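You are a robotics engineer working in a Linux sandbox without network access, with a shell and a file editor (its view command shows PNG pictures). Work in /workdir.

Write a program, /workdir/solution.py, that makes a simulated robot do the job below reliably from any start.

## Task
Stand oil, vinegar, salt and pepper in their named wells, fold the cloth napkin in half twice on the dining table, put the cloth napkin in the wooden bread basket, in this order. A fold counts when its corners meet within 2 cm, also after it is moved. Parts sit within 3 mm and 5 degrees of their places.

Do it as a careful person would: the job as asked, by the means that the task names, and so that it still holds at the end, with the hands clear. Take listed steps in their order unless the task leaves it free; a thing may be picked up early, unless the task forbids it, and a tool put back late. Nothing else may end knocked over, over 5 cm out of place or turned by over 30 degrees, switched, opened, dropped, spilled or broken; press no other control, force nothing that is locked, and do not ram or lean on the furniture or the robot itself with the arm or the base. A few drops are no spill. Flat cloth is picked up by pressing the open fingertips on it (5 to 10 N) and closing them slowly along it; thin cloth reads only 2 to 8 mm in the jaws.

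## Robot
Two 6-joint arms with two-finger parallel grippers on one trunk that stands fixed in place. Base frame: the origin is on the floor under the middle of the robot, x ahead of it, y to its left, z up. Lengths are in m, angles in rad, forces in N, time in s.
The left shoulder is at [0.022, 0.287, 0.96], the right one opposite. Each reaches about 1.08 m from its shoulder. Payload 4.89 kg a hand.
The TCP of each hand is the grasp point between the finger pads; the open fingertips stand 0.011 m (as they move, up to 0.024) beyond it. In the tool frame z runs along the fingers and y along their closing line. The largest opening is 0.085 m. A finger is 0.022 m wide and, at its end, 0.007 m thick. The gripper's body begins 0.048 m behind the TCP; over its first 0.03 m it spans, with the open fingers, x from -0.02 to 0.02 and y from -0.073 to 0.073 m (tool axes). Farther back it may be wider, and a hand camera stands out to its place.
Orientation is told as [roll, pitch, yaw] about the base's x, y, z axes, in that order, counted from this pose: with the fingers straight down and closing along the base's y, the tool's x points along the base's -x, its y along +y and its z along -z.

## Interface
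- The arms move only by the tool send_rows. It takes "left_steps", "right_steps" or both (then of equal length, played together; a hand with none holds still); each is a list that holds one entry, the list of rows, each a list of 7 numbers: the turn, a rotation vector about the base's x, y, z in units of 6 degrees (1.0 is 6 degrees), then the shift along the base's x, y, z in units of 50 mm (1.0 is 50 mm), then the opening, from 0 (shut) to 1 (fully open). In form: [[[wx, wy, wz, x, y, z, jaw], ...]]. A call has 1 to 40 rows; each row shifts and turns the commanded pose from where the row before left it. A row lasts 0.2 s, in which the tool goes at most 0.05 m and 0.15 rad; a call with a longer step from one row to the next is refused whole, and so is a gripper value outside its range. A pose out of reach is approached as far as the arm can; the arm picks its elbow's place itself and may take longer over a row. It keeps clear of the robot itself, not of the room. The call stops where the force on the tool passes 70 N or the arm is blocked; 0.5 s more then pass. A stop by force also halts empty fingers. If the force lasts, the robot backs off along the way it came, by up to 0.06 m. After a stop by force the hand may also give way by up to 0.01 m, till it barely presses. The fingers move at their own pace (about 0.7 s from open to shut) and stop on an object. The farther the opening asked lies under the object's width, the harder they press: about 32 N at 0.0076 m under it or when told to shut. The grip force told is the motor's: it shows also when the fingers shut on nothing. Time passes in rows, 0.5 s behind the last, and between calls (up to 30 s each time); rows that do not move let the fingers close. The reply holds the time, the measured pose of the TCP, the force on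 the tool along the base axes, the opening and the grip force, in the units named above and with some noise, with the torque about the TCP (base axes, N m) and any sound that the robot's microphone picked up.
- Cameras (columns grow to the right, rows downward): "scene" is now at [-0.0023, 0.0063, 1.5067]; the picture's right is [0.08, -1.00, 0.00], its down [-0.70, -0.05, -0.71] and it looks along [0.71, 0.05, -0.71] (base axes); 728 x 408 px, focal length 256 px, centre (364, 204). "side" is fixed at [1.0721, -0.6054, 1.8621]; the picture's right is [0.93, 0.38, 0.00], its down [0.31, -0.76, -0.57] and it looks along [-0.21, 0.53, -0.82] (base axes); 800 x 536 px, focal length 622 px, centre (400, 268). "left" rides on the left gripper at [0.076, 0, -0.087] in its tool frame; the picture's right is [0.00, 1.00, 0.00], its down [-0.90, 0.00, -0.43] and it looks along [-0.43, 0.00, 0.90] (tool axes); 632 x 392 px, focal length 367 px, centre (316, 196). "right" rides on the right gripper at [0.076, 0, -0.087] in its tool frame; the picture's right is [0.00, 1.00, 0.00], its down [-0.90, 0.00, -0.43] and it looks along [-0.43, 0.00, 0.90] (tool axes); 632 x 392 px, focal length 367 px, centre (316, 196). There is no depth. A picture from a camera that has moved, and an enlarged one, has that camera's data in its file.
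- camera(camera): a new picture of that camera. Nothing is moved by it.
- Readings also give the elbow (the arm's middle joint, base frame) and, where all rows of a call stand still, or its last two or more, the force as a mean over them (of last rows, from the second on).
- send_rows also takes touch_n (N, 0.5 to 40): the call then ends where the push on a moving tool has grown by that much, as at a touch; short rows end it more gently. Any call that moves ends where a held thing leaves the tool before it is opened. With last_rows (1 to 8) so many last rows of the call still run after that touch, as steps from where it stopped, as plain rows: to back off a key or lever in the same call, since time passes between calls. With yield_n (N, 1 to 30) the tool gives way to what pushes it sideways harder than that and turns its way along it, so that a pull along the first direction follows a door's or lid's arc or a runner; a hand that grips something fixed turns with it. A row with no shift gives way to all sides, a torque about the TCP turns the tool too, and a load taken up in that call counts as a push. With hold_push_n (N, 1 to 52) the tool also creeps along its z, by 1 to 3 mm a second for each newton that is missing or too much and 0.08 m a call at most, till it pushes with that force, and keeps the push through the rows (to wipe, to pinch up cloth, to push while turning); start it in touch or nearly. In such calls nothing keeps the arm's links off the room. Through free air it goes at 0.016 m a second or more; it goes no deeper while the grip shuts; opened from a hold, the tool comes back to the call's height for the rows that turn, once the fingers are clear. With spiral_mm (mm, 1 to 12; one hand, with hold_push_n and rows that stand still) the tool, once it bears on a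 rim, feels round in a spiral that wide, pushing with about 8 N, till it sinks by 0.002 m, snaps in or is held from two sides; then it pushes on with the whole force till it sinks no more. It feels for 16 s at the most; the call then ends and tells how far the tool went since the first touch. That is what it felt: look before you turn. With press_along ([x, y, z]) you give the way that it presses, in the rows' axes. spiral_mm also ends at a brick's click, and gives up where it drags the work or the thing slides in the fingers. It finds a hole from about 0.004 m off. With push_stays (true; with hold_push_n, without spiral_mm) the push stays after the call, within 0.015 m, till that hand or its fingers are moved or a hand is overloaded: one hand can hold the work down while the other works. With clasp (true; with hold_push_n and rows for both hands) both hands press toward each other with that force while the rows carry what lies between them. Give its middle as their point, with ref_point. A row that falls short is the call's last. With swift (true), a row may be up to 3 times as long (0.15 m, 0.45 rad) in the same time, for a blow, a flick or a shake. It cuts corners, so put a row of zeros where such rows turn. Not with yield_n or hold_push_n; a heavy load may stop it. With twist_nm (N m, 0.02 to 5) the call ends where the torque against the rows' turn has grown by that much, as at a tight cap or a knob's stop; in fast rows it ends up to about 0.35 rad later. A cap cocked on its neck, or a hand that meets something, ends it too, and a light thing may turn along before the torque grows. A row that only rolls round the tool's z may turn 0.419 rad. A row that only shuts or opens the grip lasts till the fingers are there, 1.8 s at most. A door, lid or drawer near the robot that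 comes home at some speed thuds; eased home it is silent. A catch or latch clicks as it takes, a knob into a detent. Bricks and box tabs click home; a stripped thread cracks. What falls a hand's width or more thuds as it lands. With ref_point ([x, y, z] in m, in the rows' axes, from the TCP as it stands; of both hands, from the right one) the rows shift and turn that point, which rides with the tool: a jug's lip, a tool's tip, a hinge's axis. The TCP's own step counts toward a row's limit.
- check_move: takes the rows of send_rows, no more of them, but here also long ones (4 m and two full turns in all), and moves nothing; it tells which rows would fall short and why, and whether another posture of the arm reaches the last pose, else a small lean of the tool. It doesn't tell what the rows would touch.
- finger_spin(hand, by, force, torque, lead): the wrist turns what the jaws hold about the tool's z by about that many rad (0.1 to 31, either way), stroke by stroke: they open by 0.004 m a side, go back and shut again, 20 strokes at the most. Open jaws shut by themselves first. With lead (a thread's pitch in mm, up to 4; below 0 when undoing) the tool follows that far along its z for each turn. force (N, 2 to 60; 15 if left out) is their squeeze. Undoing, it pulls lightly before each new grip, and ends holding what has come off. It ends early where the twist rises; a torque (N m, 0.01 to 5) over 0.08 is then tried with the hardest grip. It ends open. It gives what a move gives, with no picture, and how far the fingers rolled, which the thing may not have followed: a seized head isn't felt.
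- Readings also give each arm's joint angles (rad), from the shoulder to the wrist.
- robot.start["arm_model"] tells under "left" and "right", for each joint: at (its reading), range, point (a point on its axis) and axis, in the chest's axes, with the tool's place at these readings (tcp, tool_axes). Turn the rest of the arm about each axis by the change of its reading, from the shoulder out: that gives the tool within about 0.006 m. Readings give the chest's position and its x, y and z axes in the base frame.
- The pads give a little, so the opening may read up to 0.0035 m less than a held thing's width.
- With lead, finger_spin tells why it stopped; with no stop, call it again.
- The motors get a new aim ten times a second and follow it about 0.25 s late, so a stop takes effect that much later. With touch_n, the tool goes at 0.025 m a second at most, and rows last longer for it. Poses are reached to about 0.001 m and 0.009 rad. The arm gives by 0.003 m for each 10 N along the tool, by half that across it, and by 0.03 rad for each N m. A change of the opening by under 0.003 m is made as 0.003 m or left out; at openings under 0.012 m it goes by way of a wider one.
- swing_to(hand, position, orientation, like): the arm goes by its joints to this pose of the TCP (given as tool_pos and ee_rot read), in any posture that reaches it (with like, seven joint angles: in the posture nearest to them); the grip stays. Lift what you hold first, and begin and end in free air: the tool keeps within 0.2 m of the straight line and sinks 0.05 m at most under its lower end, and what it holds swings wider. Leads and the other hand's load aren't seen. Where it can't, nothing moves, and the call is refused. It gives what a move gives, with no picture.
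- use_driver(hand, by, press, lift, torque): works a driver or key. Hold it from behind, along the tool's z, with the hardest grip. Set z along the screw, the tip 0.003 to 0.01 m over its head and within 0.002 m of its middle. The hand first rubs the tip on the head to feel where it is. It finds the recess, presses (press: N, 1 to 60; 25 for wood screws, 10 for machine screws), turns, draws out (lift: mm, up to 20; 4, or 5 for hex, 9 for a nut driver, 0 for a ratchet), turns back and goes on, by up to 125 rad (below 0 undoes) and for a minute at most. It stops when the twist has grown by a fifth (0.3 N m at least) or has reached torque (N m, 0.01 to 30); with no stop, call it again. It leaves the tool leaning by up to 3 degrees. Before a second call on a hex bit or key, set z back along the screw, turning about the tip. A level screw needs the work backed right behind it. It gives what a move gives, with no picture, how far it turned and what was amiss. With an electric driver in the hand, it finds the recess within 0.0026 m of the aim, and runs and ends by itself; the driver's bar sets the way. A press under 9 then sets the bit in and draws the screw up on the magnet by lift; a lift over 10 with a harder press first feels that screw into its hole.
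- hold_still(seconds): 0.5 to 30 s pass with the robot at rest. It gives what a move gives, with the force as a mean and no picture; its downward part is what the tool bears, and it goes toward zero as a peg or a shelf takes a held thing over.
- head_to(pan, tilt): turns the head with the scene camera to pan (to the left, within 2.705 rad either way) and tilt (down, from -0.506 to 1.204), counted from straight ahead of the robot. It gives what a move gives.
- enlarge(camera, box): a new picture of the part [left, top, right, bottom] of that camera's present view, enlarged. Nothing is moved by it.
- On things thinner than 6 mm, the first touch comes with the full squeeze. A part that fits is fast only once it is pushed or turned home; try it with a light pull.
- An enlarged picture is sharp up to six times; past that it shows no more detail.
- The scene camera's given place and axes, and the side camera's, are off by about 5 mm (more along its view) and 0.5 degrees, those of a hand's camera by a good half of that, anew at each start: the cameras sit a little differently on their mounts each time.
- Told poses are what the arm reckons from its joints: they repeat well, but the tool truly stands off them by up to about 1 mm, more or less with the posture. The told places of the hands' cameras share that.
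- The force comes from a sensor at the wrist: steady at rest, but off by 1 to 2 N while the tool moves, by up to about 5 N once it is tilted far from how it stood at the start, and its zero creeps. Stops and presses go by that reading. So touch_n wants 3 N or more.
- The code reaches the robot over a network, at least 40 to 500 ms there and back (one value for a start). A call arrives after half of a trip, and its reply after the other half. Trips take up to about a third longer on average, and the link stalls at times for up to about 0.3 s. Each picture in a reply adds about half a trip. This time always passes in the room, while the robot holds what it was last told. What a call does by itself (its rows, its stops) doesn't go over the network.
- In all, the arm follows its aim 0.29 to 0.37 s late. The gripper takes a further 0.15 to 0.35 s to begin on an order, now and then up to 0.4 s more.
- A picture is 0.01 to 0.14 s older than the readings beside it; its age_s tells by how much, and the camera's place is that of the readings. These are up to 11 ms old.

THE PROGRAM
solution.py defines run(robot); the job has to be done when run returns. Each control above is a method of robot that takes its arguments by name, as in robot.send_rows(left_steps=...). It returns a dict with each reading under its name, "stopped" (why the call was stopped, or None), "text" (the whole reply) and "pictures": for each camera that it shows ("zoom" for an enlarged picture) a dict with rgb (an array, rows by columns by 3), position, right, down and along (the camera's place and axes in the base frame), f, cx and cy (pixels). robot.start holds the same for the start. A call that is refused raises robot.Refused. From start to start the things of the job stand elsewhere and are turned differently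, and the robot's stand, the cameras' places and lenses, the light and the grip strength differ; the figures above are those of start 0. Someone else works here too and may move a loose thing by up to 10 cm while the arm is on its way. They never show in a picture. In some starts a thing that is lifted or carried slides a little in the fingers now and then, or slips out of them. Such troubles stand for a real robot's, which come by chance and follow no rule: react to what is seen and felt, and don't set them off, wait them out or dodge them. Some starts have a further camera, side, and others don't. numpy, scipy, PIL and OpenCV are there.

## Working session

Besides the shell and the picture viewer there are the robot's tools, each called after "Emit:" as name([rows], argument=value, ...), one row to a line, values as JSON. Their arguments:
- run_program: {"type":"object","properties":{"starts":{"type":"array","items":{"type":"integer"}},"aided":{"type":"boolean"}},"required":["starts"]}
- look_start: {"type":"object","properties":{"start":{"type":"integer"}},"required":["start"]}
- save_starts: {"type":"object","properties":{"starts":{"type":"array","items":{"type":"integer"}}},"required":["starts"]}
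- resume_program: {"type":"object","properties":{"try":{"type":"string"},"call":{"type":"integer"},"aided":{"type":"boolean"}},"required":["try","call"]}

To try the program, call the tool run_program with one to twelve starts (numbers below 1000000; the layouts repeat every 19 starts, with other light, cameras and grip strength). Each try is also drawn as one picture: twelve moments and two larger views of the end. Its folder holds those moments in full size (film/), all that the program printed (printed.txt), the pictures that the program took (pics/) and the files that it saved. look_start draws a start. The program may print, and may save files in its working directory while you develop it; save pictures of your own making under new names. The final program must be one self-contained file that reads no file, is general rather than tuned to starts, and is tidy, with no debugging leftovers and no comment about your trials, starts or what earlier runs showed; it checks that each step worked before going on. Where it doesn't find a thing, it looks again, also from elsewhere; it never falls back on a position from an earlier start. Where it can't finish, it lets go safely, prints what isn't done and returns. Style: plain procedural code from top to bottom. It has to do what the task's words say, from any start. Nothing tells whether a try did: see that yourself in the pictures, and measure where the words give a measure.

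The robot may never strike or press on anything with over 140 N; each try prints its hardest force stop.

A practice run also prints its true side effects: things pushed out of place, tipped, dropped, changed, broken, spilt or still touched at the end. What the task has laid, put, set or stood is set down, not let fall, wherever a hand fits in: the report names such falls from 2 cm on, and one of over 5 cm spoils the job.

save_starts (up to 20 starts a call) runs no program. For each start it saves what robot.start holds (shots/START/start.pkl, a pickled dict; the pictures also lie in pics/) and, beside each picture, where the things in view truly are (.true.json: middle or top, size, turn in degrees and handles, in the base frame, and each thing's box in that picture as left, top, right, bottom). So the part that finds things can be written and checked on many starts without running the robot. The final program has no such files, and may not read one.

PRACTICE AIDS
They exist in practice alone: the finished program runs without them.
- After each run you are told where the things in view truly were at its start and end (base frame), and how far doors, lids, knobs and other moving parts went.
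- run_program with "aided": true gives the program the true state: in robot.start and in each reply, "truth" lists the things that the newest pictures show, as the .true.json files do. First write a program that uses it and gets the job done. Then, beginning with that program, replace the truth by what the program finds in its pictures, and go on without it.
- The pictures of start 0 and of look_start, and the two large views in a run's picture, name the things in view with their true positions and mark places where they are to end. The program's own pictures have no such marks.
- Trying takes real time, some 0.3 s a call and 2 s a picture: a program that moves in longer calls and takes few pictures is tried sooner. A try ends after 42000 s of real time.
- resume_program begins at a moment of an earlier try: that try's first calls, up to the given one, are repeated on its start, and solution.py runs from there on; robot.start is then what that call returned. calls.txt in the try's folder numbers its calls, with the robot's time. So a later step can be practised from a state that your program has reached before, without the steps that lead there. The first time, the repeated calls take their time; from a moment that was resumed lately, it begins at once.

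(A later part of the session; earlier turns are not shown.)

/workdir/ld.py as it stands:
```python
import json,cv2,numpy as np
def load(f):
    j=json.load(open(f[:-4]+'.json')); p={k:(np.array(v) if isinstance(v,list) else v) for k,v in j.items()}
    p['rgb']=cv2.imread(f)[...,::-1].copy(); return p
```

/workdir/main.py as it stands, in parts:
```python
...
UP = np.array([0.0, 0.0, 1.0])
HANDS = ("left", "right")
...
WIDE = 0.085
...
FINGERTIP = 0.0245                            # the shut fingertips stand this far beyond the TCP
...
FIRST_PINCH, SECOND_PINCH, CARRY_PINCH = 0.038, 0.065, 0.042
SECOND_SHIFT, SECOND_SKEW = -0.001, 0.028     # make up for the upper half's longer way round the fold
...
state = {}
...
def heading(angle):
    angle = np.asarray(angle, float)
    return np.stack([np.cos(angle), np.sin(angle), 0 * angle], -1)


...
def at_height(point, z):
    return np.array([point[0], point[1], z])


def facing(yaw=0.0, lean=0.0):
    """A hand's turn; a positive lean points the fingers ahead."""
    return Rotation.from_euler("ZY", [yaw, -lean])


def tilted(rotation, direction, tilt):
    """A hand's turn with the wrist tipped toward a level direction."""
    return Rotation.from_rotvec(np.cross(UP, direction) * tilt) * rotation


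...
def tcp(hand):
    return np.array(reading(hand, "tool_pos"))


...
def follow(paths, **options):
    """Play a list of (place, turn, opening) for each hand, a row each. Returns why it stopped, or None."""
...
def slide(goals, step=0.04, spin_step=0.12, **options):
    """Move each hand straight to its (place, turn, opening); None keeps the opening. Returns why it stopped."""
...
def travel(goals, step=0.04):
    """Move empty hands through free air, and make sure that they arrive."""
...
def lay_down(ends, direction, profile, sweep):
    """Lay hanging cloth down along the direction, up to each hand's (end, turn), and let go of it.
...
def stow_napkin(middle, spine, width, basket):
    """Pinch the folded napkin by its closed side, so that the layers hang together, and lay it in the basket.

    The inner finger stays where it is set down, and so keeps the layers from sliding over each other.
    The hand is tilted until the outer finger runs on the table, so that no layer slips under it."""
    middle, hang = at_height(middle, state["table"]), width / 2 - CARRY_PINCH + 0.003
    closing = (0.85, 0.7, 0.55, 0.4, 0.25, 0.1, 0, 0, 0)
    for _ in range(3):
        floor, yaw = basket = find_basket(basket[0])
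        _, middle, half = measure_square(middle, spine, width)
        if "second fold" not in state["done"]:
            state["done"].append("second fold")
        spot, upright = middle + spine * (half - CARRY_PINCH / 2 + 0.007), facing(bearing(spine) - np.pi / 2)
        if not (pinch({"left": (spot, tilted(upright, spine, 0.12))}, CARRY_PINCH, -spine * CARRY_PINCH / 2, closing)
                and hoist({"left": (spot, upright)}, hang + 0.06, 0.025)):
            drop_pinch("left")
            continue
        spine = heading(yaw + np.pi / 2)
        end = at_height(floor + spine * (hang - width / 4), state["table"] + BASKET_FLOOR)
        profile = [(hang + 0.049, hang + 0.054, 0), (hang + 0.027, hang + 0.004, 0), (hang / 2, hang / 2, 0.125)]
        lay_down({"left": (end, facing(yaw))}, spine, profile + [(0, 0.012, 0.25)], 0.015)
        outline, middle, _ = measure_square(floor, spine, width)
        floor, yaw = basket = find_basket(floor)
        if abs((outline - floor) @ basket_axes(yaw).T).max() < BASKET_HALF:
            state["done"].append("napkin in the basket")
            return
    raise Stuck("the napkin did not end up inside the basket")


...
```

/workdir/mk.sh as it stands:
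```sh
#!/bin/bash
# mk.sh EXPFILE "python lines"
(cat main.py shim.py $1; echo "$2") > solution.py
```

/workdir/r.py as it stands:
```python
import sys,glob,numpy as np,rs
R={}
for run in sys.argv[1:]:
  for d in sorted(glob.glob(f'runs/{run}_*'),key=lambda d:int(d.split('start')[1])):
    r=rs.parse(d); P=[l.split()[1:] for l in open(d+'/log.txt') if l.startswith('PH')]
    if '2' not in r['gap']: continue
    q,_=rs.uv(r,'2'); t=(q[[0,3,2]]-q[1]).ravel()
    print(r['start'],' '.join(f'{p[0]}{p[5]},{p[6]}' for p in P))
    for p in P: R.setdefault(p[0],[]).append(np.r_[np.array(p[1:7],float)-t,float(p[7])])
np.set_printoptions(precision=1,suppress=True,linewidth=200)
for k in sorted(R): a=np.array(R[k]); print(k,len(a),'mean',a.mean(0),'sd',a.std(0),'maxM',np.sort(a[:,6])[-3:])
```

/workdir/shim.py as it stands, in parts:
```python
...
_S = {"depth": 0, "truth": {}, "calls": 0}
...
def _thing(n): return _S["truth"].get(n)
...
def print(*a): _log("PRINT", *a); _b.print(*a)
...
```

Emit:
run_program(starts=[705,706,707,708,710,711,712,713,714,715,716,717], aided=true)

```text
start 705: the program ran to its end; ended at 214 s after 107 calls; force stops 0; side effects: none; picture: runs/037_start705/film.png
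truly, at the start (base frame, m): oil cruet middle [0.925, -0.285, 0.816], turned 0.0 degrees; vinegar cruet middle [0.85, -0.195, 0.816], turned 0.0 degrees; salt cellar middle [0.925, -0.195, 0.803], turned 0.0 degrees; pepper pot middle [0.85, -0.285, 0.803], turned 0.0 degrees; cloth napkin middle [0.821, 0.051, 0.751], its own corners [[0.686, -0.125, 0.751], [0.985, -0.085, 0.751], [0.952, 0.217, 0.751], [0.651, 0.177, 0.751]], 100% lying open; dining table top [1.0, 0.05, 0.75], turned 0.0 degrees; wooden bread basket top [0.8, 0.367, 0.754], turned -72.0 degrees; cruet stand middle [0.72, -0.24, 0.779], turned -90.0 degrees; cruet board middle [0.8, -0.24, 0.758], turned -90.0 degrees; wooden bread basket middle [0.8, 0.367, 0.77], turned -72.0 degrees
truly, at the end (base frame, m): oil cruet middle [0.925, -0.285, 0.816], turned 0.0 degrees; vinegar cruet middle [0.85, -0.195, 0.816], turned 0.0 degrees; salt cellar middle [0.925, -0.195, 0.803], turned 0.0 degrees; pepper pot middle [0.85, -0.285, 0.803], turned 0.0 degrees; cloth napkin middle [0.805, 0.36, 0.758], its own corners [[0.901, 0.308, 0.755], [0.895, 0.311, 0.76], [0.898, 0.311, 0.755], [0.895, 0.314, 0.756]], 25% lying open; dining table top [1.0, 0.05, 0.75], turned 0.0 degrees; wooden bread basket top [0.8, 0.367, 0.754], turned -72.0 degrees; cruet stand middle [0.72, -0.24, 0.779], turned -90.0 degrees; wooden bread basket middle [0.8, 0.367, 0.77], turned -72.0 degrees; cruet board middle [0.8, -0.24, 0.758], turned -90.0 degrees
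truly, parts that move: green mailer right front ear turns from 90 (shut) to 0 (open) degrees: -0 at the start, -0 to -0 on the way, -0 at the end; green mailer front wall turns from 90 (shut) to 0 (open) degrees: 0 at the start, 0 to 0 on the way, 0 at the end; green mailer left front ear turns from 90 (shut) to 0 (open) degrees: -0 at the start, -0 to -0 on the way, -0 at the end
Not done: oil, vinegar, salt, pepper

start 706: the program ran to its end; ended at 206 s after 104 calls; force stops 0; side effects: none; picture: runs/037_start706/film.png
truly, at the start (base frame, m): oil cruet middle [0.925, -0.285, 0.816], turned 0.0 degrees; vinegar cruet middle [0.85, -0.195, 0.816], turned 0.0 degrees; salt cellar middle [0.925, -0.195, 0.803], turned 0.0 degrees; pepper pot middle [0.85, -0.285, 0.803], turned 0.0 degrees; cloth napkin middle [0.821, 0.051, 0.751], its own corners [[0.686, -0.125, 0.751], [0.985, -0.085, 0.751], [0.952, 0.217, 0.751], [0.651, 0.177, 0.751]], 100% lying open; dining table top [1.0, 0.05, 0.75], turned 0.0 degrees; wooden bread basket top [0.808, 0.389, 0.754], turned -73.0 degrees; cruet stand middle [0.72, -0.24, 0.779], turned -90.0 degrees
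truly, at the end (base frame, m): oil cruet middle [0.925, -0.285, 0.816], turned 0.0 degrees; vinegar cruet middle [0.85, -0.195, 0.816], turned 0.0 degrees; salt cellar middle [0.925, -0.195, 0.803], turned 0.0 degrees; pepper pot middle [0.85, -0.285, 0.803], turned 0.0 degrees; cloth napkin middle [0.811, 0.381, 0.758], its own corners [[0.907, 0.324, 0.755], [0.902, 0.329, 0.76], [0.899, 0.331, 0.755], [0.898, 0.336, 0.755]], 25% lying open; dining table top [1.0, 0.05, 0.75], turned 0.0 degrees; wooden bread basket top [0.808, 0.389, 0.754], turned -73.0 degrees; cruet stand middle [0.72, -0.24, 0.779], turned -90.0 degrees; wooden bread basket middle [0.808, 0.389, 0.77], turned -73.0 degrees; cruet board middle [0.8, -0.24, 0.758], turned -90.0 degrees
truly, parts that move: green mailer right front ear turns from 90 (shut) to 0 (open) degrees: -0 at the start, -0 to -0 on the way, -0 at the end; green mailer front wall turns from 90 (shut) to 0 (open) degrees: 0 at the start, 0 to 0 on the way, 0 at the end; green mailer left front ear turns from 90 (shut) to 0 (open) degrees: -0 at the start, -0 to -0 on the way, -0 at the end
Not done: oil, vinegar, salt, pepper

start 707: the program ran to its end; ended at 203 s after 104 calls; force stops 0; side effects: none; picture: runs/037_start707/film.png
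truly, at the start (base frame, m): oil cruet middle [0.925, -0.285, 0.816], turned 0.0 degrees; vinegar cruet middle [0.85, -0.195, 0.816], turned 0.0 degrees; salt cellar middle [0.925, -0.195, 0.803], turned 0.0 degrees; pepper pot middle [0.85, -0.285, 0.803], turned 0.0 degrees; cloth napkin middle [0.821, 0.051, 0.751], its own corners [[0.686, -0.125, 0.751], [0.985, -0.085, 0.751], [0.952, 0.217, 0.751], [0.651, 0.177, 0.751]], 100% lying open; dining table top [1.0, 0.05, 0.75], turned 0.0 degrees; wooden bread basket top [0.771, 0.339, 0.754], turned -75.0 degrees; cruet stand middle [0.72, -0.24, 0.779], turned -90.0 degrees; cruet board middle [0.8, -0.24, 0.758], turned -90.0 degrees
truly, at the end (base frame, m): oil cruet middle [0.925, -0.285, 0.816], turned 0.0 degrees; vinegar cruet middle [0.85, -0.195, 0.816], turned 0.0 degrees; salt cellar middle [0.925, -0.195, 0.803], turned 0.0 degrees; pepper pot middle [0.85, -0.285, 0.803], turned 0.0 degrees; cloth napkin middle [0.77, 0.331, 0.758], its own corners [[0.86, 0.264, 0.755], [0.857, 0.271, 0.76], [0.849, 0.269, 0.755], [0.847, 0.273, 0.755]], 25% lying open; dining table top [1.0, 0.05, 0.75], turned 0.0 degrees; wooden bread basket top [0.771, 0.339, 0.754], turned -75.0 degrees; cruet stand middle [0.72, -0.24, 0.779], turned -90.0 degrees; wooden bread basket middle [0.771, 0.339, 0.77], turned -75.0 degrees; cruet board middle [0.8, -0.24, 0.758], turned -90.0 degrees
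truly, parts that move: green mailer right front ear turns from 90 (shut) to 0 (open) degrees: -0 at the start, -0 to -0 on the way, -0 at the end; green mailer front wall turns from 90 (shut) to 0 (open) degrees: 0 at the start, 0 to 0 on the way, 0 at the end; green mailer left front ear turns from 90 (shut) to 0 (open) degrees: -0 at the start, -0 to -0 on the way, -0 at the end
Not done: oil, vinegar, salt, pepper

start 708: the program ran to its end; ended at 204 s after 105 calls; force stops 0; side effects: none; picture: runs/037_start708/film.png
truly, at the start (base frame, m): oil cruet middle [0.925, -0.285, 0.816], turned 0.0 degrees; vinegar cruet middle [0.85, -0.195, 0.816], turned 0.0 degrees; salt cellar middle [0.925, -0.195, 0.803], turned 0.0 degrees; pepper pot middle [0.85, -0.285, 0.803], turned 0.0 degrees; cloth napkin middle [0.821, 0.051, 0.751], its own corners [[0.686, -0.125, 0.751], [0.985, -0.085, 0.751], [0.952, 0.217, 0.751], [0.651, 0.177, 0.751]], 100% lying open; dining table top [1.0, 0.05, 0.75], turned 0.0 degrees; wooden bread basket top [0.789, 0.403, 0.754], turned -66.0 degrees; cruet stand middle [0.72, -0.24, 0.779], turned -90.0 degrees; cruet board middle [0.8, -0.24, 0.758], turned -90.0 degrees
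truly, at the end (base frame, m): oil cruet middle [0.925, -0.285, 0.816], turned 0.0 degrees; vinegar cruet middle [0.85, -0.195, 0.816], turned 0.0 degrees; salt cellar middle [0.925, -0.195, 0.803], turned 0.0 degrees; pepper pot middle [0.85, -0.285, 0.803], turned 0.0 degrees; cloth napkin middle [0.793, 0.394, 0.758], its own corners [[0.891, 0.347, 0.755], [0.883, 0.35, 0.76], [0.89, 0.352, 0.755], [0.886, 0.355, 0.756]], 26% lying open; dining table top [1.0, 0.05, 0.75], turned 0.0 degrees; wooden bread basket top [0.789, 0.403, 0.754], turned -66.0 degrees; cruet stand middle [0.72, -0.24, 0.779], turned -90.0 degrees; wooden bread basket middle [0.789, 0.403, 0.77], turned -66.0 degrees; cruet board middle [0.8, -0.24, 0.758], turned -90.0 degrees
truly, parts that move: green mailer right front ear turns from 90 (shut) to 0 (open) degrees: -0 at the start, -0 to -0 on the way, -0 at the end; green mailer front wall turns from 90 (shut) to 0 (open) degrees: 0 at the start, 0 to 0 on the way, 0 at the end; green mailer left front ear turns from 90 (shut) to 0 (open) degrees: -0 at the start, -0 to -0 on the way, -0 at the end
Not done: oil, vinegar, salt, pepper

start 710: the program ran to its end; ended at 226 s after 104 calls; force stops 0; side effects: none; picture: runs/037_start710/film.png
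truly, at the start (base frame, m): oil cruet middle [0.925, -0.285, 0.816], turned 0.0 degrees; vinegar cruet middle [0.85, -0.195, 0.816], turned 0.0 degrees; salt cellar middle [0.925, -0.195, 0.803], turned 0.0 degrees; pepper pot middle [0.85, -0.285, 0.803], turned 0.0 degrees; cloth napkin middle [0.821, 0.051, 0.751], its own corners [[0.686, -0.125, 0.751], [0.985, -0.085, 0.751], [0.952, 0.217, 0.751], [0.651, 0.177, 0.751]], 100% lying open; dining table top [1.0, 0.05, 0.75], turned 0.0 degrees; wooden bread basket top [0.778, 0.388, 0.754], turned -64.0 degrees; cruet stand middle [0.72, -0.24, 0.779], turned -90.0 degrees; cruet board middle [0.8, -0.24, 0.758], turned -90.0 degrees; wooden bread basket middle [0.778, 0.388, 0.77], turned -64.0 degrees
truly, at the end (base frame, m): oil cruet middle [0.925, -0.285, 0.816], turned 0.0 degrees; vinegar cruet middle [0.85, -0.195, 0.816], turned 0.0 degrees; salt cellar middle [0.925, -0.195, 0.803], turned 0.0 degrees; pepper pot middle [0.85, -0.285, 0.803], turned 0.0 degrees; cloth napkin middle [0.787, 0.372, 0.758], its own corners [[0.894, 0.325, 0.755], [0.836, 0.316, 0.759], [0.884, 0.331, 0.755], [0.883, 0.334, 0.756]], 27% lying open; dining table top [1.0, 0.05, 0.75], turned 0.0 degrees; wooden bread basket top [0.778, 0.388, 0.754], turned -64.0 degrees; wooden bread basket middle [0.778, 0.388, 0.77], turned -64.0 degrees; cruet stand middle [0.72, -0.24, 0.779], turned -90.0 degrees; cruet board middle [0.8, -0.24, 0.758], turned -90.0 degrees
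truly, parts that move: green mailer right front ear turns from 90 (shut) to 0 (open) degrees: -0 at the start, -0 to -0 on the way, -0 at the end; green mailer front wall turns from 90 (shut) to 0 (open) degrees: 0 at the start, 0 to 0 on the way, 0 at the end; green mailer left front ear turns from 90 (shut) to 0 (open) degrees: -0 at the start, -0 to -0 on the way, -0 at the end
Not done: oil, vinegar, salt, pepper

start 711: the program ran to its end; ended at 241 s after 104 calls; force stops 0; side effects: none; picture: runs/037_start711/film.png
truly, at the start (base frame, m): oil cruet middle [0.925, -0.285, 0.816], turned 0.0 degrees; vinegar cruet middle [0.85, -0.195, 0.816], turned 0.0 degrees; salt cellar middle [0.925, -0.195, 0.803], turned 0.0 degrees; pepper pot middle [0.85, -0.285, 0.803], turned 0.0 degrees; cloth napkin middle [0.821, 0.051, 0.751], its own corners [[0.686, -0.125, 0.751], [0.985, -0.085, 0.751], [0.952, 0.217, 0.751], [0.651, 0.177, 0.751]], 100% lying open; dining table top [1.0, 0.05, 0.75], turned 0.0 degrees; wooden bread basket top [0.781, 0.388, 0.754], turned -119.0 degrees; cruet stand middle [0.72, -0.24, 0.779], turned -90.0 degrees; cruet board middle [0.8, -0.24, 0.758], turned -90.0 degrees; wooden bread basket middle [0.781, 0.388, 0.77], turned -119.0 degrees
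truly, at the end (base frame, m): oil cruet middle [0.925, -0.285, 0.816], turned 0.0 degrees; vinegar cruet middle [0.85, -0.195, 0.816], turned 0.0 degrees; salt cellar middle [0.925, -0.195, 0.803], turned 0.0 degrees; pepper pot middle [0.85, -0.285, 0.803], turned 0.0 degrees; cloth napkin middle [0.78, 0.386, 0.758], its own corners [[0.794, 0.281, 0.758], [0.79, 0.286, 0.762], [0.799, 0.282, 0.758], [0.804, 0.287, 0.757]], 26% lying open; dining table top [1.0, 0.05, 0.75], turned 0.0 degrees; wooden bread basket top [0.781, 0.388, 0.754], turned -119.0 degrees; wooden bread basket middle [0.781, 0.388, 0.77], turned -119.0 degrees; cruet stand middle [0.72, -0.24, 0.779], turned -90.0 degrees; cruet board middle [0.8, -0.24, 0.758], turned -90.0 degrees
truly, parts that move: green mailer right front ear turns from 90 (shut) to 0 (open) degrees: -0 at the start, -0 to -0 on the way, -0 at the end; green mailer front wall turns from 90 (shut) to 0 (open) degrees: 0 at the start, 0 to 0 on the way, 0 at the end; green mailer left front ear turns from 90 (shut) to 0 (open) degrees: -0 at the start, -0 to -0 on the way, -0 at the end
Not done: oil, vinegar, salt, pepper

start 712: the program ran to its end; ended at 235 s after 105 calls; force stops 0; side effects: none; picture: runs/037_start712/film.png
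truly, at the start (base frame, m): oil cruet middle [0.925, -0.285, 0.816], turned 0.0 degrees; vinegar cruet middle [0.85, -0.195, 0.816], turned 0.0 degrees; salt cellar middle [0.925, -0.195, 0.803], turned 0.0 degrees; pepper pot middle [0.85, -0.285, 0.803], turned 0.0 degrees; cloth napkin middle [0.821, 0.051, 0.751], its own corners [[0.686, -0.125, 0.751], [0.985, -0.085, 0.751], [0.952, 0.217, 0.751], [0.651, 0.177, 0.751]], 100% lying open; dining table top [1.0, 0.05, 0.75], turned 0.0 degrees; wooden bread basket top [0.773, 0.377, 0.754], turned -112.0 degrees; cruet stand middle [0.72, -0.24, 0.779], turned -90.0 degrees; wooden bread basket middle [0.773, 0.377, 0.77], turned -112.0 degrees; cruet board middle [0.8, -0.24, 0.758], turned -90.0 degrees
truly, at the end (base frame, m): oil cruet middle [0.925, -0.285, 0.816], turned 0.0 degrees; vinegar cruet middle [0.85, -0.195, 0.816], turned 0.0 degrees; salt cellar middle [0.925, -0.195, 0.803], turned 0.0 degrees; pepper pot middle [0.85, -0.285, 0.803], turned 0.0 degrees; cloth napkin middle [0.774, 0.371, 0.758], its own corners [[0.813, 0.268, 0.755], [0.811, 0.273, 0.759], [0.814, 0.277, 0.755], [0.815, 0.281, 0.756]], 25% lying open; dining table top [1.0, 0.05, 0.75], turned 0.0 degrees; wooden bread basket top [0.773, 0.377, 0.754], turned -112.0 degrees; wooden bread basket middle [0.773, 0.377, 0.77], turned -112.0 degrees; cruet stand middle [0.72, -0.24, 0.779], turned -90.0 degrees; cruet board middle [0.8, -0.24, 0.758], turned -90.0 degrees
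truly, parts that move: green mailer right front ear turns from 90 (shut) to 0 (open) degrees: -0 at the start, -0 to -0 on the way, -0 at the end; green mailer front wall turns from 90 (shut) to 0 (open) degrees: 0 at the start, 0 to 0 on the way, 0 at the end; green mailer left front ear turns from 90 (shut) to 0 (open) degrees: -0 at the start, -0 to -0 on the way, -0 at the end
Not done: oil, vinegar, salt, pepper

start 713: the program ran to its end; ended at 210 s after 104 calls; force stops 0; side effects: none; picture: runs/037_start713/film.png
truly, at the start (base frame, m): oil cruet middle [0.925, -0.285, 0.816], turned 0.0 degrees; vinegar cruet middle [0.85, -0.195, 0.816], turned 0.0 degrees; salt cellar middle [0.925, -0.195, 0.803], turned 0.0 degrees; pepper pot middle [0.85, -0.285, 0.803], turned 0.0 degrees; cloth napkin middle [0.821, 0.051, 0.751], its own corners [[0.686, -0.125, 0.751], [0.985, -0.085, 0.751], [0.952, 0.217, 0.751], [0.651, 0.177, 0.751]], 100% lying open; dining table top [1.0, 0.05, 0.75], turned 0.0 degrees; wooden bread basket top [0.746, 0.381, 0.754], turned -83.0 degrees; cruet stand middle [0.72, -0.24, 0.779], turned -90.0 degrees; cruet board middle [0.8, -0.24, 0.758], turned -90.0 degrees
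truly, at the end (base frame, m): oil cruet middle [0.925, -0.285, 0.816], turned 0.0 degrees; vinegar cruet middle [0.85, -0.195, 0.816], turned 0.0 degrees; salt cellar middle [0.925, -0.195, 0.803], turned 0.0 degrees; pepper pot middle [0.85, -0.285, 0.803], turned 0.0 degrees; cloth napkin middle [0.749, 0.373, 0.758], its own corners [[0.832, 0.301, 0.755], [0.829, 0.305, 0.76], [0.829, 0.308, 0.755], [0.83, 0.315, 0.756]], 25% lying open; dining table top [1.0, 0.05, 0.75], turned 0.0 degrees; wooden bread basket top [0.746, 0.381, 0.754], turned -83.0 degrees; wooden bread basket middle [0.746, 0.381, 0.77], turned -83.0 degrees; cruet stand middle [0.72, -0.24, 0.779], turned -90.0 degrees; cruet board middle [0.8, -0.24, 0.758], turned -90.0 degrees
truly, parts that move: green mailer right front ear turns from 90 (shut) to 0 (open) degrees: -0 at the start, -0 to -0 on the way, -0 at the end; green mailer front wall turns from 90 (shut) to 0 (open) degrees: 0 at the start, 0 to 0 on the way, 0 at the end; green mailer left front ear turns from 90 (shut) to 0 (open) degrees: -0 at the start, -0 to -0 on the way, -0 at the end
Not done: oil, vinegar, salt, pepper

start 714: the program ran to its end; ended at 237 s after 105 calls; force stops 0; side effects: none; picture: runs/037_start714/film.png
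truly, at the start (base frame, m): oil cruet middle [0.925, -0.285, 0.816], turned 0.0 degrees; vinegar cruet middle [0.85, -0.195, 0.816], turned 0.0 degrees; salt cellar middle [0.925, -0.195, 0.803], turned 0.0 degrees; pepper pot middle [0.85, -0.285, 0.803], turned 0.0 degrees; cloth napkin middle [0.821, 0.051, 0.751], its own corners [[0.686, -0.125, 0.751], [0.985, -0.085, 0.751], [0.952, 0.217, 0.751], [0.651, 0.177, 0.751]], 100% lying open; dining table top [1.0, 0.05, 0.75], turned 0.0 degrees; wooden bread basket top [0.82, 0.366, 0.754], turned -85.0 degrees; cruet stand middle [0.72, -0.24, 0.779], turned -90.0 degrees; cruet board middle [0.8, -0.24, 0.758], turned -90.0 degrees; wooden bread basket middle [0.82, 0.366, 0.77], turned -85.0 degrees
truly, at the end (base frame, m): oil cruet middle [0.925, -0.285, 0.816], turned 0.0 degrees; vinegar cruet middle [0.85, -0.195, 0.816], turned 0.0 degrees; salt cellar middle [0.925, -0.195, 0.803], turned 0.0 degrees; pepper pot middle [0.85, -0.285, 0.803], turned 0.0 degrees; cloth napkin middle [0.821, 0.361, 0.758], its own corners [[0.903, 0.289, 0.756], [0.899, 0.295, 0.76], [0.899, 0.291, 0.755], [0.898, 0.295, 0.756]], 25% lying open; dining table top [1.0, 0.05, 0.75], turned 0.0 degrees; wooden bread basket top [0.82, 0.366, 0.754], turned -85.0 degrees; cruet stand middle [0.72, -0.24, 0.779], turned -90.0 degrees; wooden bread basket middle [0.82, 0.366, 0.77], turned -85.0 degrees; cruet board middle [0.8, -0.24, 0.758], turned -90.0 degrees
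truly, parts that move: green mailer right front ear turns from 90 (shut) to 0 (open) degrees: -0 at the start, -0 to -0 on the way, -0 at the end; green mailer front wall turns from 90 (shut) to 0 (open) degrees: 0 at the start, 0 to 0 on the way, 0 at the end; green mailer left front ear turns from 90 (shut) to 0 (open) degrees: -0 at the start, -0 to -0 on the way, -0 at the end
Not done: oil, vinegar, salt, pepper

start 715: the program ran to its end; ended at 197 s after 105 calls; force stops 0; side effects: none; picture: runs/037_start715/film.png
truly, at the start (base frame, m): oil cruet middle [0.925, -0.285, 0.816], turned 0.0 degrees; vinegar cruet middle [0.85, -0.195, 0.816], turned 0.0 degrees; salt cellar middle [0.925, -0.195, 0.803], turned 0.0 degrees; pepper pot middle [0.85, -0.285, 0.803], turned 0.0 degrees; cloth napkin middle [0.821, 0.051, 0.751], its own corners [[0.686, -0.125, 0.751], [0.985, -0.085, 0.751], [0.952, 0.217, 0.751], [0.651, 0.177, 0.751]], 100% lying open; dining table top [1.0, 0.05, 0.75], turned 0.0 degrees; wooden bread basket top [0.751, 0.364, 0.754], turned -91.0 degrees; cruet stand middle [0.72, -0.24, 0.779], turned -90.0 degrees
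truly, at the end (base frame, m): oil cruet middle [0.925, -0.285, 0.816], turned 0.0 degrees; vinegar cruet middle [0.85, -0.195, 0.816], turned 0.0 degrees; salt cellar middle [0.925, -0.195, 0.803], turned 0.0 degrees; pepper pot middle [0.85, -0.285, 0.803], turned 0.0 degrees; cloth napkin middle [0.75, 0.358, 0.758], its own corners [[0.812, 0.271, 0.755], [0.808, 0.277, 0.761], [0.82, 0.278, 0.755], [0.819, 0.281, 0.756]], 26% lying open; dining table top [1.0, 0.05, 0.75], turned 0.0 degrees; wooden bread basket top [0.751, 0.364, 0.754], turned -91.0 degrees; wooden bread basket middle [0.751, 0.364, 0.77], turned -91.0 degrees; cruet stand middle [0.72, -0.24, 0.779], turned -90.0 degrees; cruet board middle [0.8, -0.24, 0.758], turned -90.0 degrees
truly, parts that move: green mailer right front ear turns from 90 (shut) to 0 (open) degrees: -0 at the start, -0 to -0 on the way, -0 at the end; green mailer front wall turns from 90 (shut) to 0 (open) degrees: 0 at the start, 0 to 0 on the way, 0 at the end; green mailer left front ear turns from 90 (shut) to 0 (open) degrees: -0 at the start, -0 to -0 on the way, -0 at the end
Not done: oil, vinegar, salt, pepper

start 716: the program ran to its end; ended at 232 s after 105 calls; force stops 0; side effects: none; picture: runs/037_start716/film.png
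truly, at the start (base frame, m): oil cruet middle [0.925, -0.285, 0.816], turned 0.0 degrees; vinegar cruet middle [0.85, -0.195, 0.816], turned 0.0 degrees; salt cellar middle [0.925, -0.195, 0.803], turned 0.0 degrees; pepper pot middle [0.85, -0.285, 0.803], turned 0.0 degrees; cloth napkin middle [0.821, 0.051, 0.751], its own corners [[0.686, -0.125, 0.751], [0.985, -0.085, 0.751], [0.952, 0.217, 0.751], [0.651, 0.177, 0.751]], 100% lying open; dining table top [1.0, 0.05, 0.75], turned 0.0 degrees; wooden bread basket top [0.745, 0.385, 0.754], turned -87.0 degrees; cruet stand middle [0.72, -0.24, 0.779], turned -90.0 degrees; cruet board middle [0.8, -0.24, 0.758], turned -90.0 degrees
truly, at the end (base frame, m): oil cruet middle [0.925, -0.285, 0.816], turned 0.0 degrees; vinegar cruet middle [0.85, -0.195, 0.816], turned 0.0 degrees; salt cellar middle [0.925, -0.195, 0.803], turned 0.0 degrees; pepper pot middle [0.85, -0.285, 0.803], turned 0.0 degrees; cloth napkin middle [0.739, 0.373, 0.763], its own corners [[0.794, 0.32, 0.762], [0.801, 0.306, 0.757], [0.782, 0.291, 0.755], [0.792, 0.299, 0.755]], 23% lying open; dining table top [1.0, 0.05, 0.75], turned 0.0 degrees; wooden bread basket top [0.745, 0.385, 0.754], turned -87.0 degrees; wooden bread basket middle [0.745, 0.385, 0.77], turned -87.0 degrees; cruet stand middle [0.72, -0.24, 0.779], turned -90.0 degrees; cruet board middle [0.8, -0.24, 0.758], turned -90.0 degrees
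truly, parts that move: green mailer right front ear turns from 90 (shut) to 0 (open) degrees: -0 at the start, -0 to -0 on the way, -0 at the end; green mailer front wall turns from 90 (shut) to 0 (open) degrees: 0 at the start, 0 to 0 on the way, 0 at the end; green mailer left front ear turns from 90 (shut) to 0 (open) degrees: -0 at the start, -0 to -0 on the way, -0 at the end
Not done: oil, vinegar, salt, pepper

start 717: the program ran to its end; ended at 245 s after 104 calls; force stops 0; side effects: none; picture: runs/037_start717/film.png
truly, at the start (base frame, m): oil cruet middle [0.925, -0.285, 0.816], turned 0.0 degrees; vinegar cruet middle [0.85, -0.195, 0.816], turned 0.0 degrees; salt cellar middle [0.925, -0.195, 0.803], turned 0.0 degrees; pepper pot middle [0.85, -0.285, 0.803], turned 0.0 degrees; cloth napkin middle [0.821, 0.051, 0.751], its own corners [[0.686, -0.125, 0.751], [0.985, -0.085, 0.751], [0.952, 0.217, 0.751], [0.651, 0.177, 0.751]], 100% lying open; dining table top [1.0, 0.05, 0.75], turned 0.0 degrees; wooden bread basket top [0.768, 0.347, 0.754], turned -93.0 degrees; cruet stand middle [0.72, -0.24, 0.779], turned -90.0 degrees
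truly, at the end (base frame, m): oil cruet middle [0.925, -0.285, 0.816], turned 0.0 degrees; vinegar cruet middle [0.85, -0.195, 0.816], turned 0.0 degrees; salt cellar middle [0.925, -0.195, 0.803], turned 0.0 degrees; pepper pot middle [0.85, -0.285, 0.803], turned 0.0 degrees; cloth napkin middle [0.767, 0.342, 0.758], its own corners [[0.837, 0.256, 0.755], [0.833, 0.261, 0.76], [0.831, 0.263, 0.755], [0.834, 0.269, 0.755]], 25% lying open; dining table top [1.0, 0.05, 0.75], turned 0.0 degrees; wooden bread basket top [0.768, 0.347, 0.754], turned -93.0 degrees; wooden bread basket middle [0.768, 0.347, 0.77], turned -93.0 degrees; cruet stand middle [0.72, -0.24, 0.779], turned -90.0 degrees; cruet board middle [0.8, -0.24, 0.758], turned -90.0 degrees
truly, parts that move: green mailer right front ear turns from 90 (shut) to 0 (open) degrees: -0 at the start, -0 to -0 on the way, -0 at the end; green mailer front wall turns from 90 (shut) to 0 (open) degrees: 0 at the start, 0 to 0 on the way, 0 at the end; green mailer left front ear turns from 90 (shut) to 0 (open) degrees: -0 at the start, -0 to -0 on the way, -0 at the end
Not done: oil, vinegar, salt, pepper
```

```bash
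cd /workdir; python3 r.py 037; python3 rs.py 037 | cut -c1-190
```

```text
705 F2,3 C2,-2 K0,-2 B3,-2 A3,-1 E1,-3 L3,-2 D4,-1
706 K-7,21 D2,6 L-1,3 E-3,2 C0,2 F-1,10 B-2,3 A-3,2
707 D3,4 K-6,2 L2,4 F-5,8 C2,5 E-15,0 B0,3 A-7,0
708 C10,0 B10,0 F7,4 L7,-2 A7,-1 D9,0 E7,-1 K8,-1
710 B48,-7 D51,-1 C50,-7 K51,2 E46,-11 L52,-7 A50,-8 F51,-4
711 L5,-2 F9,5 D8,1 B10,1 C11,1 K11,26 E9,-1 A9,0
712 D-1,4 K0,3 A1,4 L1,4 C2,5 B2,5 F2,8 E3,4
713 D0,4 A0,4 C0,4 K0,2 F1,8 L-1,3 B0,3 E-1,2
714 D2,-4 A2,-4 L2,-4 B3,-3 F1,0 E-2,-5 K-2,-6 C0,-4
715 A9,1 L11,1 D12,4 E11,2 F12,6 K11,1 B12,1 C12,2
716 K8,-7 L-1,-12 A-15,-12 F-13,-13 B-6,-16 C-5,-15 D-5,-18 E-35,-12
717 A0,2 L-2,0 B-1,1 K-2,1 D-1,1 E-2,1 C-2,1 F2,8
A 12 mean [ 0.5 -2.   1.6 -1.6 -2.3 -6.2 16.4] sd [ 2.8  6.3  6.   6.2  7.7  6.2 12.9] maxM [16. 19. 58.]
B 12 mean [ 0.9 -1.6  3.2 -0.7 -0.4 -6.  16.6] sd [ 2.3  5.4  3.7  5.9  5.6  6.8 12.3] maxM [15. 21. 56.]
C 12 mean [ 0.5 -1.7  3.6 -0.6 -0.2 -5.8 16.7] sd [ 2.9  5.4  4.3  5.7  5.8  6.9 12.9] maxM [15. 21. 58.]
D 12 mean [ 1.3 -0.9  3.1 -0.6 -0.  -5.1 16.3] sd [ 2.8  4.8  4.2  4.7  5.7  6.7 12.9] maxM [17. 22. 57.]
E 12 mean [ 0.5 -1.8  2.  -1.2 -5.4 -6.9 18.5] sd [ 3.   6.5  5.8  7.1 12.5  6.7 14.6] maxM [18. 41. 58.]
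F 12 mean [ 0.6 -1.4  2.5 -0.3 -1.3 -1.5 16.8] sd [ 3.3  5.8  5.3  6.2  7.4  7.6 13.4] maxM [16. 19. 60.]
K 12 mean [ 0.5 -1.2  2.5 -0.2 -1.  -1.6 18.3] sd [ 3.5  3.8  3.6  4.8  6.1  9.4 13.9] maxM [28. 31. 58.]
L 12 mean [ 0.6 -2.1  3.2 -0.8 -0.5 -6.3 15.9] sd [ 3.1  5.9  4.5  6.1  5.6  6.2 13.3] maxM [15. 16. 59.]
 705 t0l0m0s0p0 |1 3,-4 0,-4 ^12 |2 2,-6 -1,4 2,3 ^22 M11 |3 5,-5 1,3 3,-1 ^29 M8 | p2.0/2.0 h2.0/2.0 p2.5 h2.5 p3.6 h2.8 | Not done: oil, vinegar, salt, pepper 3878
 706 t0l0m0s0p0 |1 2,-4 -1,-4 ^14 |2 2,-8 -2,4 4,7 ^15 M15 |3 3,-6 -2,8 -2,3 ^29 M15 | p2.0/2.0 h2.0/2.0 p2.5 h2.5 p3.2 h3.2 | Not done: oil, vinegar, salt, pepper 3721
 707 t0l0m0s0p0 |1 1,-5 -1,-5 ^13 |2 3,-5 -2,4 1,3 ^20 M11 |3 1,-8 -9,4 -8,0 ^30 M16 | p2.1/2.1 h2.1/2.1 p2.3 h2.3 p3.2 h3.2 | Not done: oil, vinegar, salt, pepper 3846
 708 t0l0m0s0p0 |1 2,-4 -1,-5 ^13 |2 5,-5 6,6 10,5 ^16 M11 |3 6,-6 5,3 7,-1 ^30 M9 | p1.9/1.9 h1.9/1.9 p2.4 h2.4 p2.9 h2.9 | Not done: oil, vinegar, salt, pepper 3660
 710 t0l0m0s0p0 |1 2,-4 0,-4 ^14 |2 47,3 35,14 38,14 ^34 M47 |3 56,-17 50,-4 50,-8 ^30 M59 | p1.5/1.5 h1.5/1.5 p2.5 h2.5 p2.9 h2.9 | Not done: oil, vinegar, salt, pepper 3936
 711 t0l0m0s0p0 |1 1,-5 -1,-5 ^12 |2 6,-4 4,6 8,5 ^15 M9 |3 6,-2 12,8 10,1 ^31 M14 | p1.7/2.1 h1.7/2.1 p2.7 h2.7 p2.7 h2.7 | Not done: oil, vinegar, salt, pepper 4258
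 712 t0l0m0s0p0 |1 3,-4 -1,-5 ^12 |2 4,-4 -7,4 -2,4 ^20 M13 |3 4,-4 1,9 1,5 ^27 M13 | p1.9/1.9 h1.9/1.9 p2.4 h2.4 p2.9 h2.9 | Not done: oil, vinegar, salt, pepper 4069
 713 t0l0m0s0p0 |1 1,-4 -1,-5 ^12 |2 1,-7 -4,4 -1,3 ^19 M13 |3 2,-4 2,10 0,3 ^28 M14 | p1.9/1.9 h1.9/1.6 p2.4 h2.4 p3.2 h2.9 | Not done: oil, vinegar, salt, pepper 3877
 714 t0l0m0s0p0 |1 2,-4 -2,-5 ^12 |2 2,-6 -1,4 2,3 ^16 M11 |3 4,-6 -1,0 0,-4 ^32 M8 | p2.0/2.0 h2.0/2.0 p2.3 h2.3 p2.9 h2.9 | Not done: oil, vinegar, salt, pepper 4035
 715 t0l0m0s0p0 |1 2,-6 1,-5 ^13 |2 6,-5 8,5 9,5 ^24 M10 |3 4,-6 11,4 12,1 ^32 M12 | p1.6/1.6 h1.6/1.6 p2.3 h2.3 p2.7 h2.7 | Not done: oil, vinegar, salt, pepper 3485
 716 t0l0m0s0p0 |1 1,-5 -1,-5 ^13 |2 5,-5 3,5 7,4 ^16 M9 |3 -6,14 -9,-7 -20,-14 ^35 M31 | p1.6/2.0 h1.6/2.0 p2.3 h2.3 p3.2 h2.9 | Not done: oil, vinegar, salt, pepper 3870
 717 t0l0m0s0p0 |1 2,-3 -2,-4 ^23 |2 6,-5 0,5 7,5 ^17 M11 |3 4,-5 1,8 -2,2 ^28 M13 | p2.0/2.0 h2.0/2.0 p2.4 h2.4 p3.2 h3.2 | Not done: oil, vinegar, salt, pepper 3947
```

```bash
cd /workdir; cat tops.py | head -30; python3 tops.py 037 123 9 >/dev/null 2>&1; python3 - <<'E'
import cv2
a=cv2.imread('/workdir/my/a.png'); print(a.shape); cv2.imwrite('/workdir/my/a.png',cv2.resize(a,None,fx=.66,fy=.66,interpolation=cv2.INTER_AREA))
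E
```

```text
"""tops.py RUN TAG: ortho pictures at the GAP moments -> my/a.png"""
import sys,glob,re,cv2,numpy as np
from main import *
from ld import load
import rs
ims=[]
for d in sorted(glob.glob(f'runs/{sys.argv[1]}_*'),key=lambda d:int(d.split('start')[1])):
    r=rs.parse(d); L=open(d+'/log.txt').read().split('\n')
    mount=np.array([float(x) for x in [l for l in L if l.startswith('   mount')][0].split('[')[1].strip(']').split()])
    fs=sorted(glob.glob(d+'/pics/*left.png'))
    for k in sys.argv[2]:
        if k not in r['gap']: continue
        c,top=r['gap'][k]; y=r['yaw'][k]; mid=c.mean(0)+(heading(y)*-.075+(heading(y+np.pi/2)*.075 if k!='1' else 0)); mid[2]=.757 if k=='3' else .753
        best=None
        for f in fs[5:]:
            v=view_of(load(f),mount,.085)
            if v['position'][2]>1.15: continue
            o,w=cloth_outline(v,mid,.2)
            if w and np.linalg.norm(((o.min(0)+o.max(0))/2-mid)[:2])<.04 and (cv2.contourArea((o[:,:2]*1000).astype('f4'))<33000)==(k!='1'): best=v
        if best is None: continue
        h=.11 if k!='1' else .17; p=h/160
        im=np.nan_to_num(colours(best,grid(mid,h,p,y)[::-1,::-1])); im=np.clip(im*150/np.median(im[130:190,130:190,2]),0,255).astype('u1').copy()
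        for q,col in zip(c,[(255,0,0),(0,255,0),(255,255,0),(255,0,255)]):
            cv2.circle(im,(int(160-(q-mid)@heading(y+np.pi/2)/p),int(160-(q-mid)@heading(y)/p)),2,col,-1)
        cv2.putText(im,f"{r['start']}:{k}",(3,14),0,.5,(255,255,0),1); ims.append(im)
n=int(sys.argv[3]) if len(sys.argv)>3 else 6
ims+=[0*ims[0]]*(-len(ims)%n)
cv2.imwrite('my/a.png',np.vstack([np.hstack(ims[i:i+n]) for i in range(0,len(ims),n)])[...,::-1])
(1284, 2889, 3)
```

View /workdir/my/a.png

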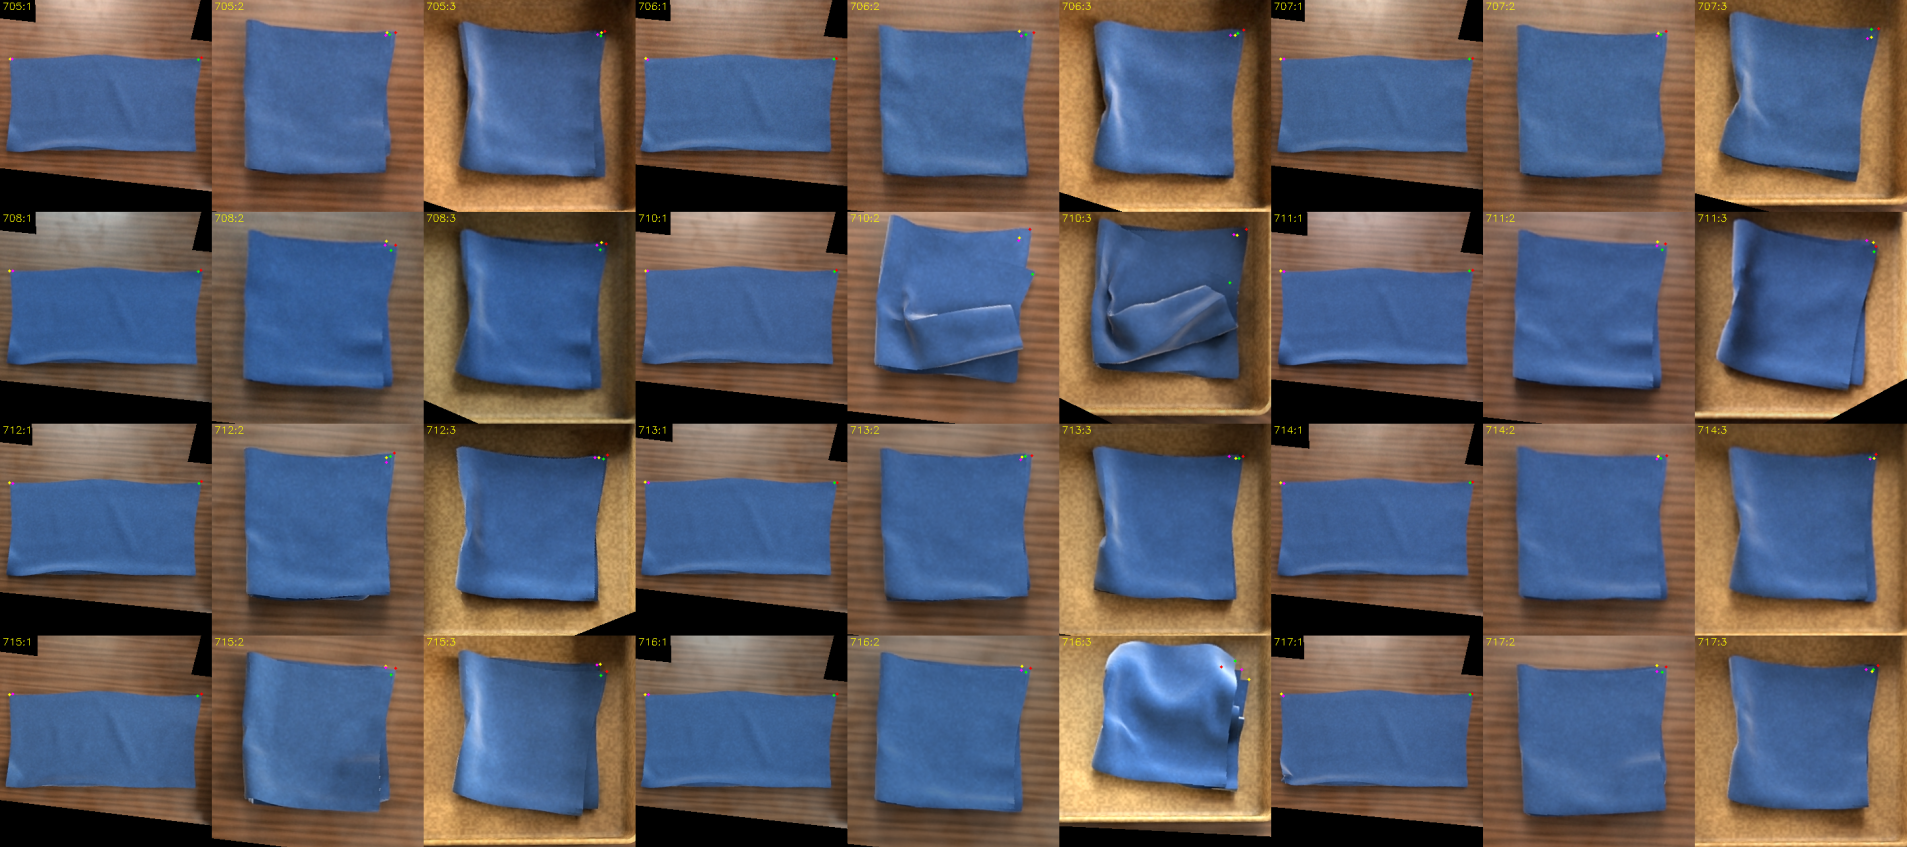

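```bash
cd /workdir && python3 - <<'E'
s=open('main.py').read()
a='''        lay_down({"left": (end, facing(yaw))}, spine, profile + [(0, 0.012, 0.25)], 0.015)
'''
b='''        slant = heading(yaw + np.pi / 2 + 0.15)           # draws the open corners outward as they touch down
        lay_down({"left": (end, facing(yaw))}, slant, profile + [(0, 0.012, 0.25)], 0.015)
'''
assert a in s; open('main.py','w').write(s.replace(a,b))
E
grep -v "^PH\|^W\|see_basket" runs/037_start710/log.txt | cut -c1-170 | sed -n 1,40p
```

```text
  20.8 #13 w60  calibrate left -> [[0.6882,-0.1252,0.7523],[0.9866,-0.0858,0.7523],[0.9525,0.2152,0.7523],[0.6534,0.176,0.7523]]
   mount [ 0.0015 -0.0015 -0.0023 -0.0004 -0.0013  0.0017]
  20.8 #13 w60 find_table  -> [[0.6882,-0.1252,0.7523],[0.9866,-0.0858,0.7523],[0.9525,0.2152,0.7523],[0.6534,0.176,0.7523]]
  39.9 #24 w111  calibrate right -> [[0.7632,-0.2038,0.7931],[0.7629,-0.2758,0.7931],[0.6931,-0.2036,0.7931],[0.6929,-0.2756,0.7931]]
   mount [ 0.0015 -0.0023 -0.0047  0.0066  0.0008  0.0021]
  39.9 #24 w111 find_stand  -> {oil:[0.7632,-0.2038,0.7931], vinegar:[0.7629,-0.2758,0.7931], salt:[0.6931,-0.2036,0.7931], pepper:[0.6929,-0.2756,0.7931]}
  50.1 #29 w137  find_basket  -> ([0.7817,0.3865,0.7553], 0.4451)
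  53.7 #31 w147  find_cloth  -> (<(1194, 3)>, <view>)
  53.7 #31 w147  touching_point  -> None
  53.7 #31 w147 clear_napkin  -> ([[0.6882,-0.1249,0.7523],[0.9862,-0.0849,0.7523],[0.9512,0.2141,0.7523],[0.6542,0.1751,0.7523]], ([0.7817,0.3865,0.7553], 0.4451))
  58.4 #34 w162  corners_from_above  -> [[0.6877,-0.1229,0.7523],[0.9854,-0.0845,0.7523],[0.9528,0.2157,0.7523],[0.6531,0.176,0.7523]]
  67.3 #37 w239  pinch  -> True
   widths ('right', 0.0015, 32.8, 0.7752) ('left', 0.0015, 32.8, 0.776)
  69.9 #38 w291  hoist  -> True
   widths ('right', 0.0015, 32.6, 0.9225) ('left', 0.0015, 33.4, 0.9233)
  80.2 #42 w436  lay_down  -> None
  83.9 #43 w445 first_fold  -> ([0.7652,0.039,0.7523], 0.3012)
  88.2 #45 w458   find_cloth  -> (<(902, 3)>, <view>)
  88.2 #45 w458   extent  -> ([0.76,0.0407,0.7531], [0.1521,0.2963])
  88.2 #45 w458  measure_strip  -> ([0.7605,0.0366,0.7531], 0.1124)
GAP 1 NR-FR [ 2 -4] NL-FL [ 0 -4] FL-FR [-33 302] NL-NR [-35 302] top 0.764 max 308 C [[0.848, -0.108, 0.751], [0.846, -0.104, 0.753], [0.813, 0.198, 0.752], [0.813, 0.19
  97.7 #48 w537  pinch  -> True
   widths ('left', 0.0025, 32.9, 0.7765)
 100.3 #49 w580  hoist  -> True
   widths ('left', 0.0025, 32.8, 0.9309)
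 112.2 #53 w767  lay_down  -> None
 112.2 #53 w767 second_fold  -> ([0.7571,0.0664,0.7531], [-0.1122,0.9937,0.0])
 114.8 #55 w776  find_basket  -> ([0.7808,0.3861,0.7551], 0.4451)
 118.4 #57 w790   find_cloth  -> (<(605, 3)>, <view>)
 118.4 #57 w790   extent  -> ([0.7523,0.0655,0.7531], [0.1524,0.148])
 118.4 #57 w790  measure_square  -> (<(605, 3)>, [0.7523,0.0655,0.7511], 0.0762)
GAP 2 NR-FR [46  8] NL-FL [-3  0] FL-FR [36 18] NL-NR [-13  10] top 0.784 max 47 C [[0.837, -0.008, 0.751], [0.791, -0.016, 0.754], [0.827, 0.002, 0.751], [0.824, 0.002, 
 129.0 #61 w945  pinch  -> True
   widths ('left', 0.0029, 33.3, 0.7776)
 131.4 #62 w1008  hoist  -> True
   widths ('left', 0.0029, 33.2, 0.9434)
 217.6 #98 w3908  lay_down  -> None
 219.6 #100 w3915   find_cloth  -> (<(554, 3)>, <view>)
 219.6 #100 w3915   extent  -> ([0.7896,0.3687,0.7571], [0.149,0.1461])
 219.6 #100 w3915  measure_square  -> (<(554, 3)>, [0.7896,0.3687,0.7551], 0.0745)
```

```bash
cd /workdir && cat > exps.py <<'E'
def _corners():
    for cam in ("scene", "left", "right"):
        _S["truth"].pop("cloth napkin", None)
        state["robot"].camera(camera=cam); o = _thing("cloth napkin")
        if o and "own_corners" in o: return np.array(o["own_corners"]), o["top_z"]
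def _phase(tag, direction):
    c, top = _corners(); ax = np.array([np.cross(direction, UP), direction, UP]); q = (c - c[1]) @ ax.T * 1000
    _b.print(tag, "FR-hand", ((c[1] - tcp("left")) @ ax.T * 1000).round().astype(int), *[",".join("%d" % x for x in r.round()) for r in q[[0, 3, 2]]], "top", top, "M", round(max(np.linalg.norm(a - b) for a in q for b in q)))
def _init(robot, opening):
    state.update(robot=robot, reply=robot.start, table=.7511, done=[], opening={"left": opening, "right": WIDE}, mount={h: np.zeros(6) for h in HANDS},
                 shoulder={"left": np.array([.06, .42, .96]), "right": np.array([.06, -.42, .96])})
def _shot(tag):
    im = np.array(state["robot"].camera(camera="right")["pictures"]["right"]["rgb"], np.uint8)[::-1, ::-1, ::-1]; cv2.imwrite(f"peek_{tag}.png", im)
E
cat > v2.py <<'E'
def _run(robot):
    _init(robot, 0.0); middle, yaw = np.array([0.7605,0.0366,0.7531]), .1124; left = heading(yaw + np.pi / 2); rotation = facing(yaw + SECOND_SKEW)
    hang = (.3012 - SECOND_PINCH) / 2 + .005
    travel({"right": (np.array([.68, -.12, .93]), facing(1.1, .75), WIDE)})
    _phase("hang", left); _shot("0")
    profile = np.array([(0.24, hang + 0.03, 0.15), (0.185, hang - 0.015, 0.25), (0.06, 0.016, 0.5), (0, 0.012, 0.5)])[::-1]
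    end = at_height(middle + left * 0.08, state["table"])
    def pose(before):
        height, tilt = (np.interp(before, profile[:, 0], profile[:, c]) for c in (1, 2)); r = tilted(rotation, left, tilt)
        return end - left * before + UP * height + r.apply(UP) * FINGERTIP, r, 0.0
    travel({"right": (np.array([.62, -.22, .93]), facing(0.9, .7), WIDE)})
    slide({"left": pose(.24)}, .02, .08); _phase(".24", left); _shot("1")
    for k, (a, b) in enumerate(((.24, .18), (.18, .12), (.12, .06), (.06, 0))):
        follow({"left": [pose(x) for x in np.linspace(a, b, 6)[1:]]}); _phase(str(b), left); _shot(str(k + 2))
E
cat exps.py v2.py > e.py; ./mk.sh e.py ""
```

```text
(no output)
```

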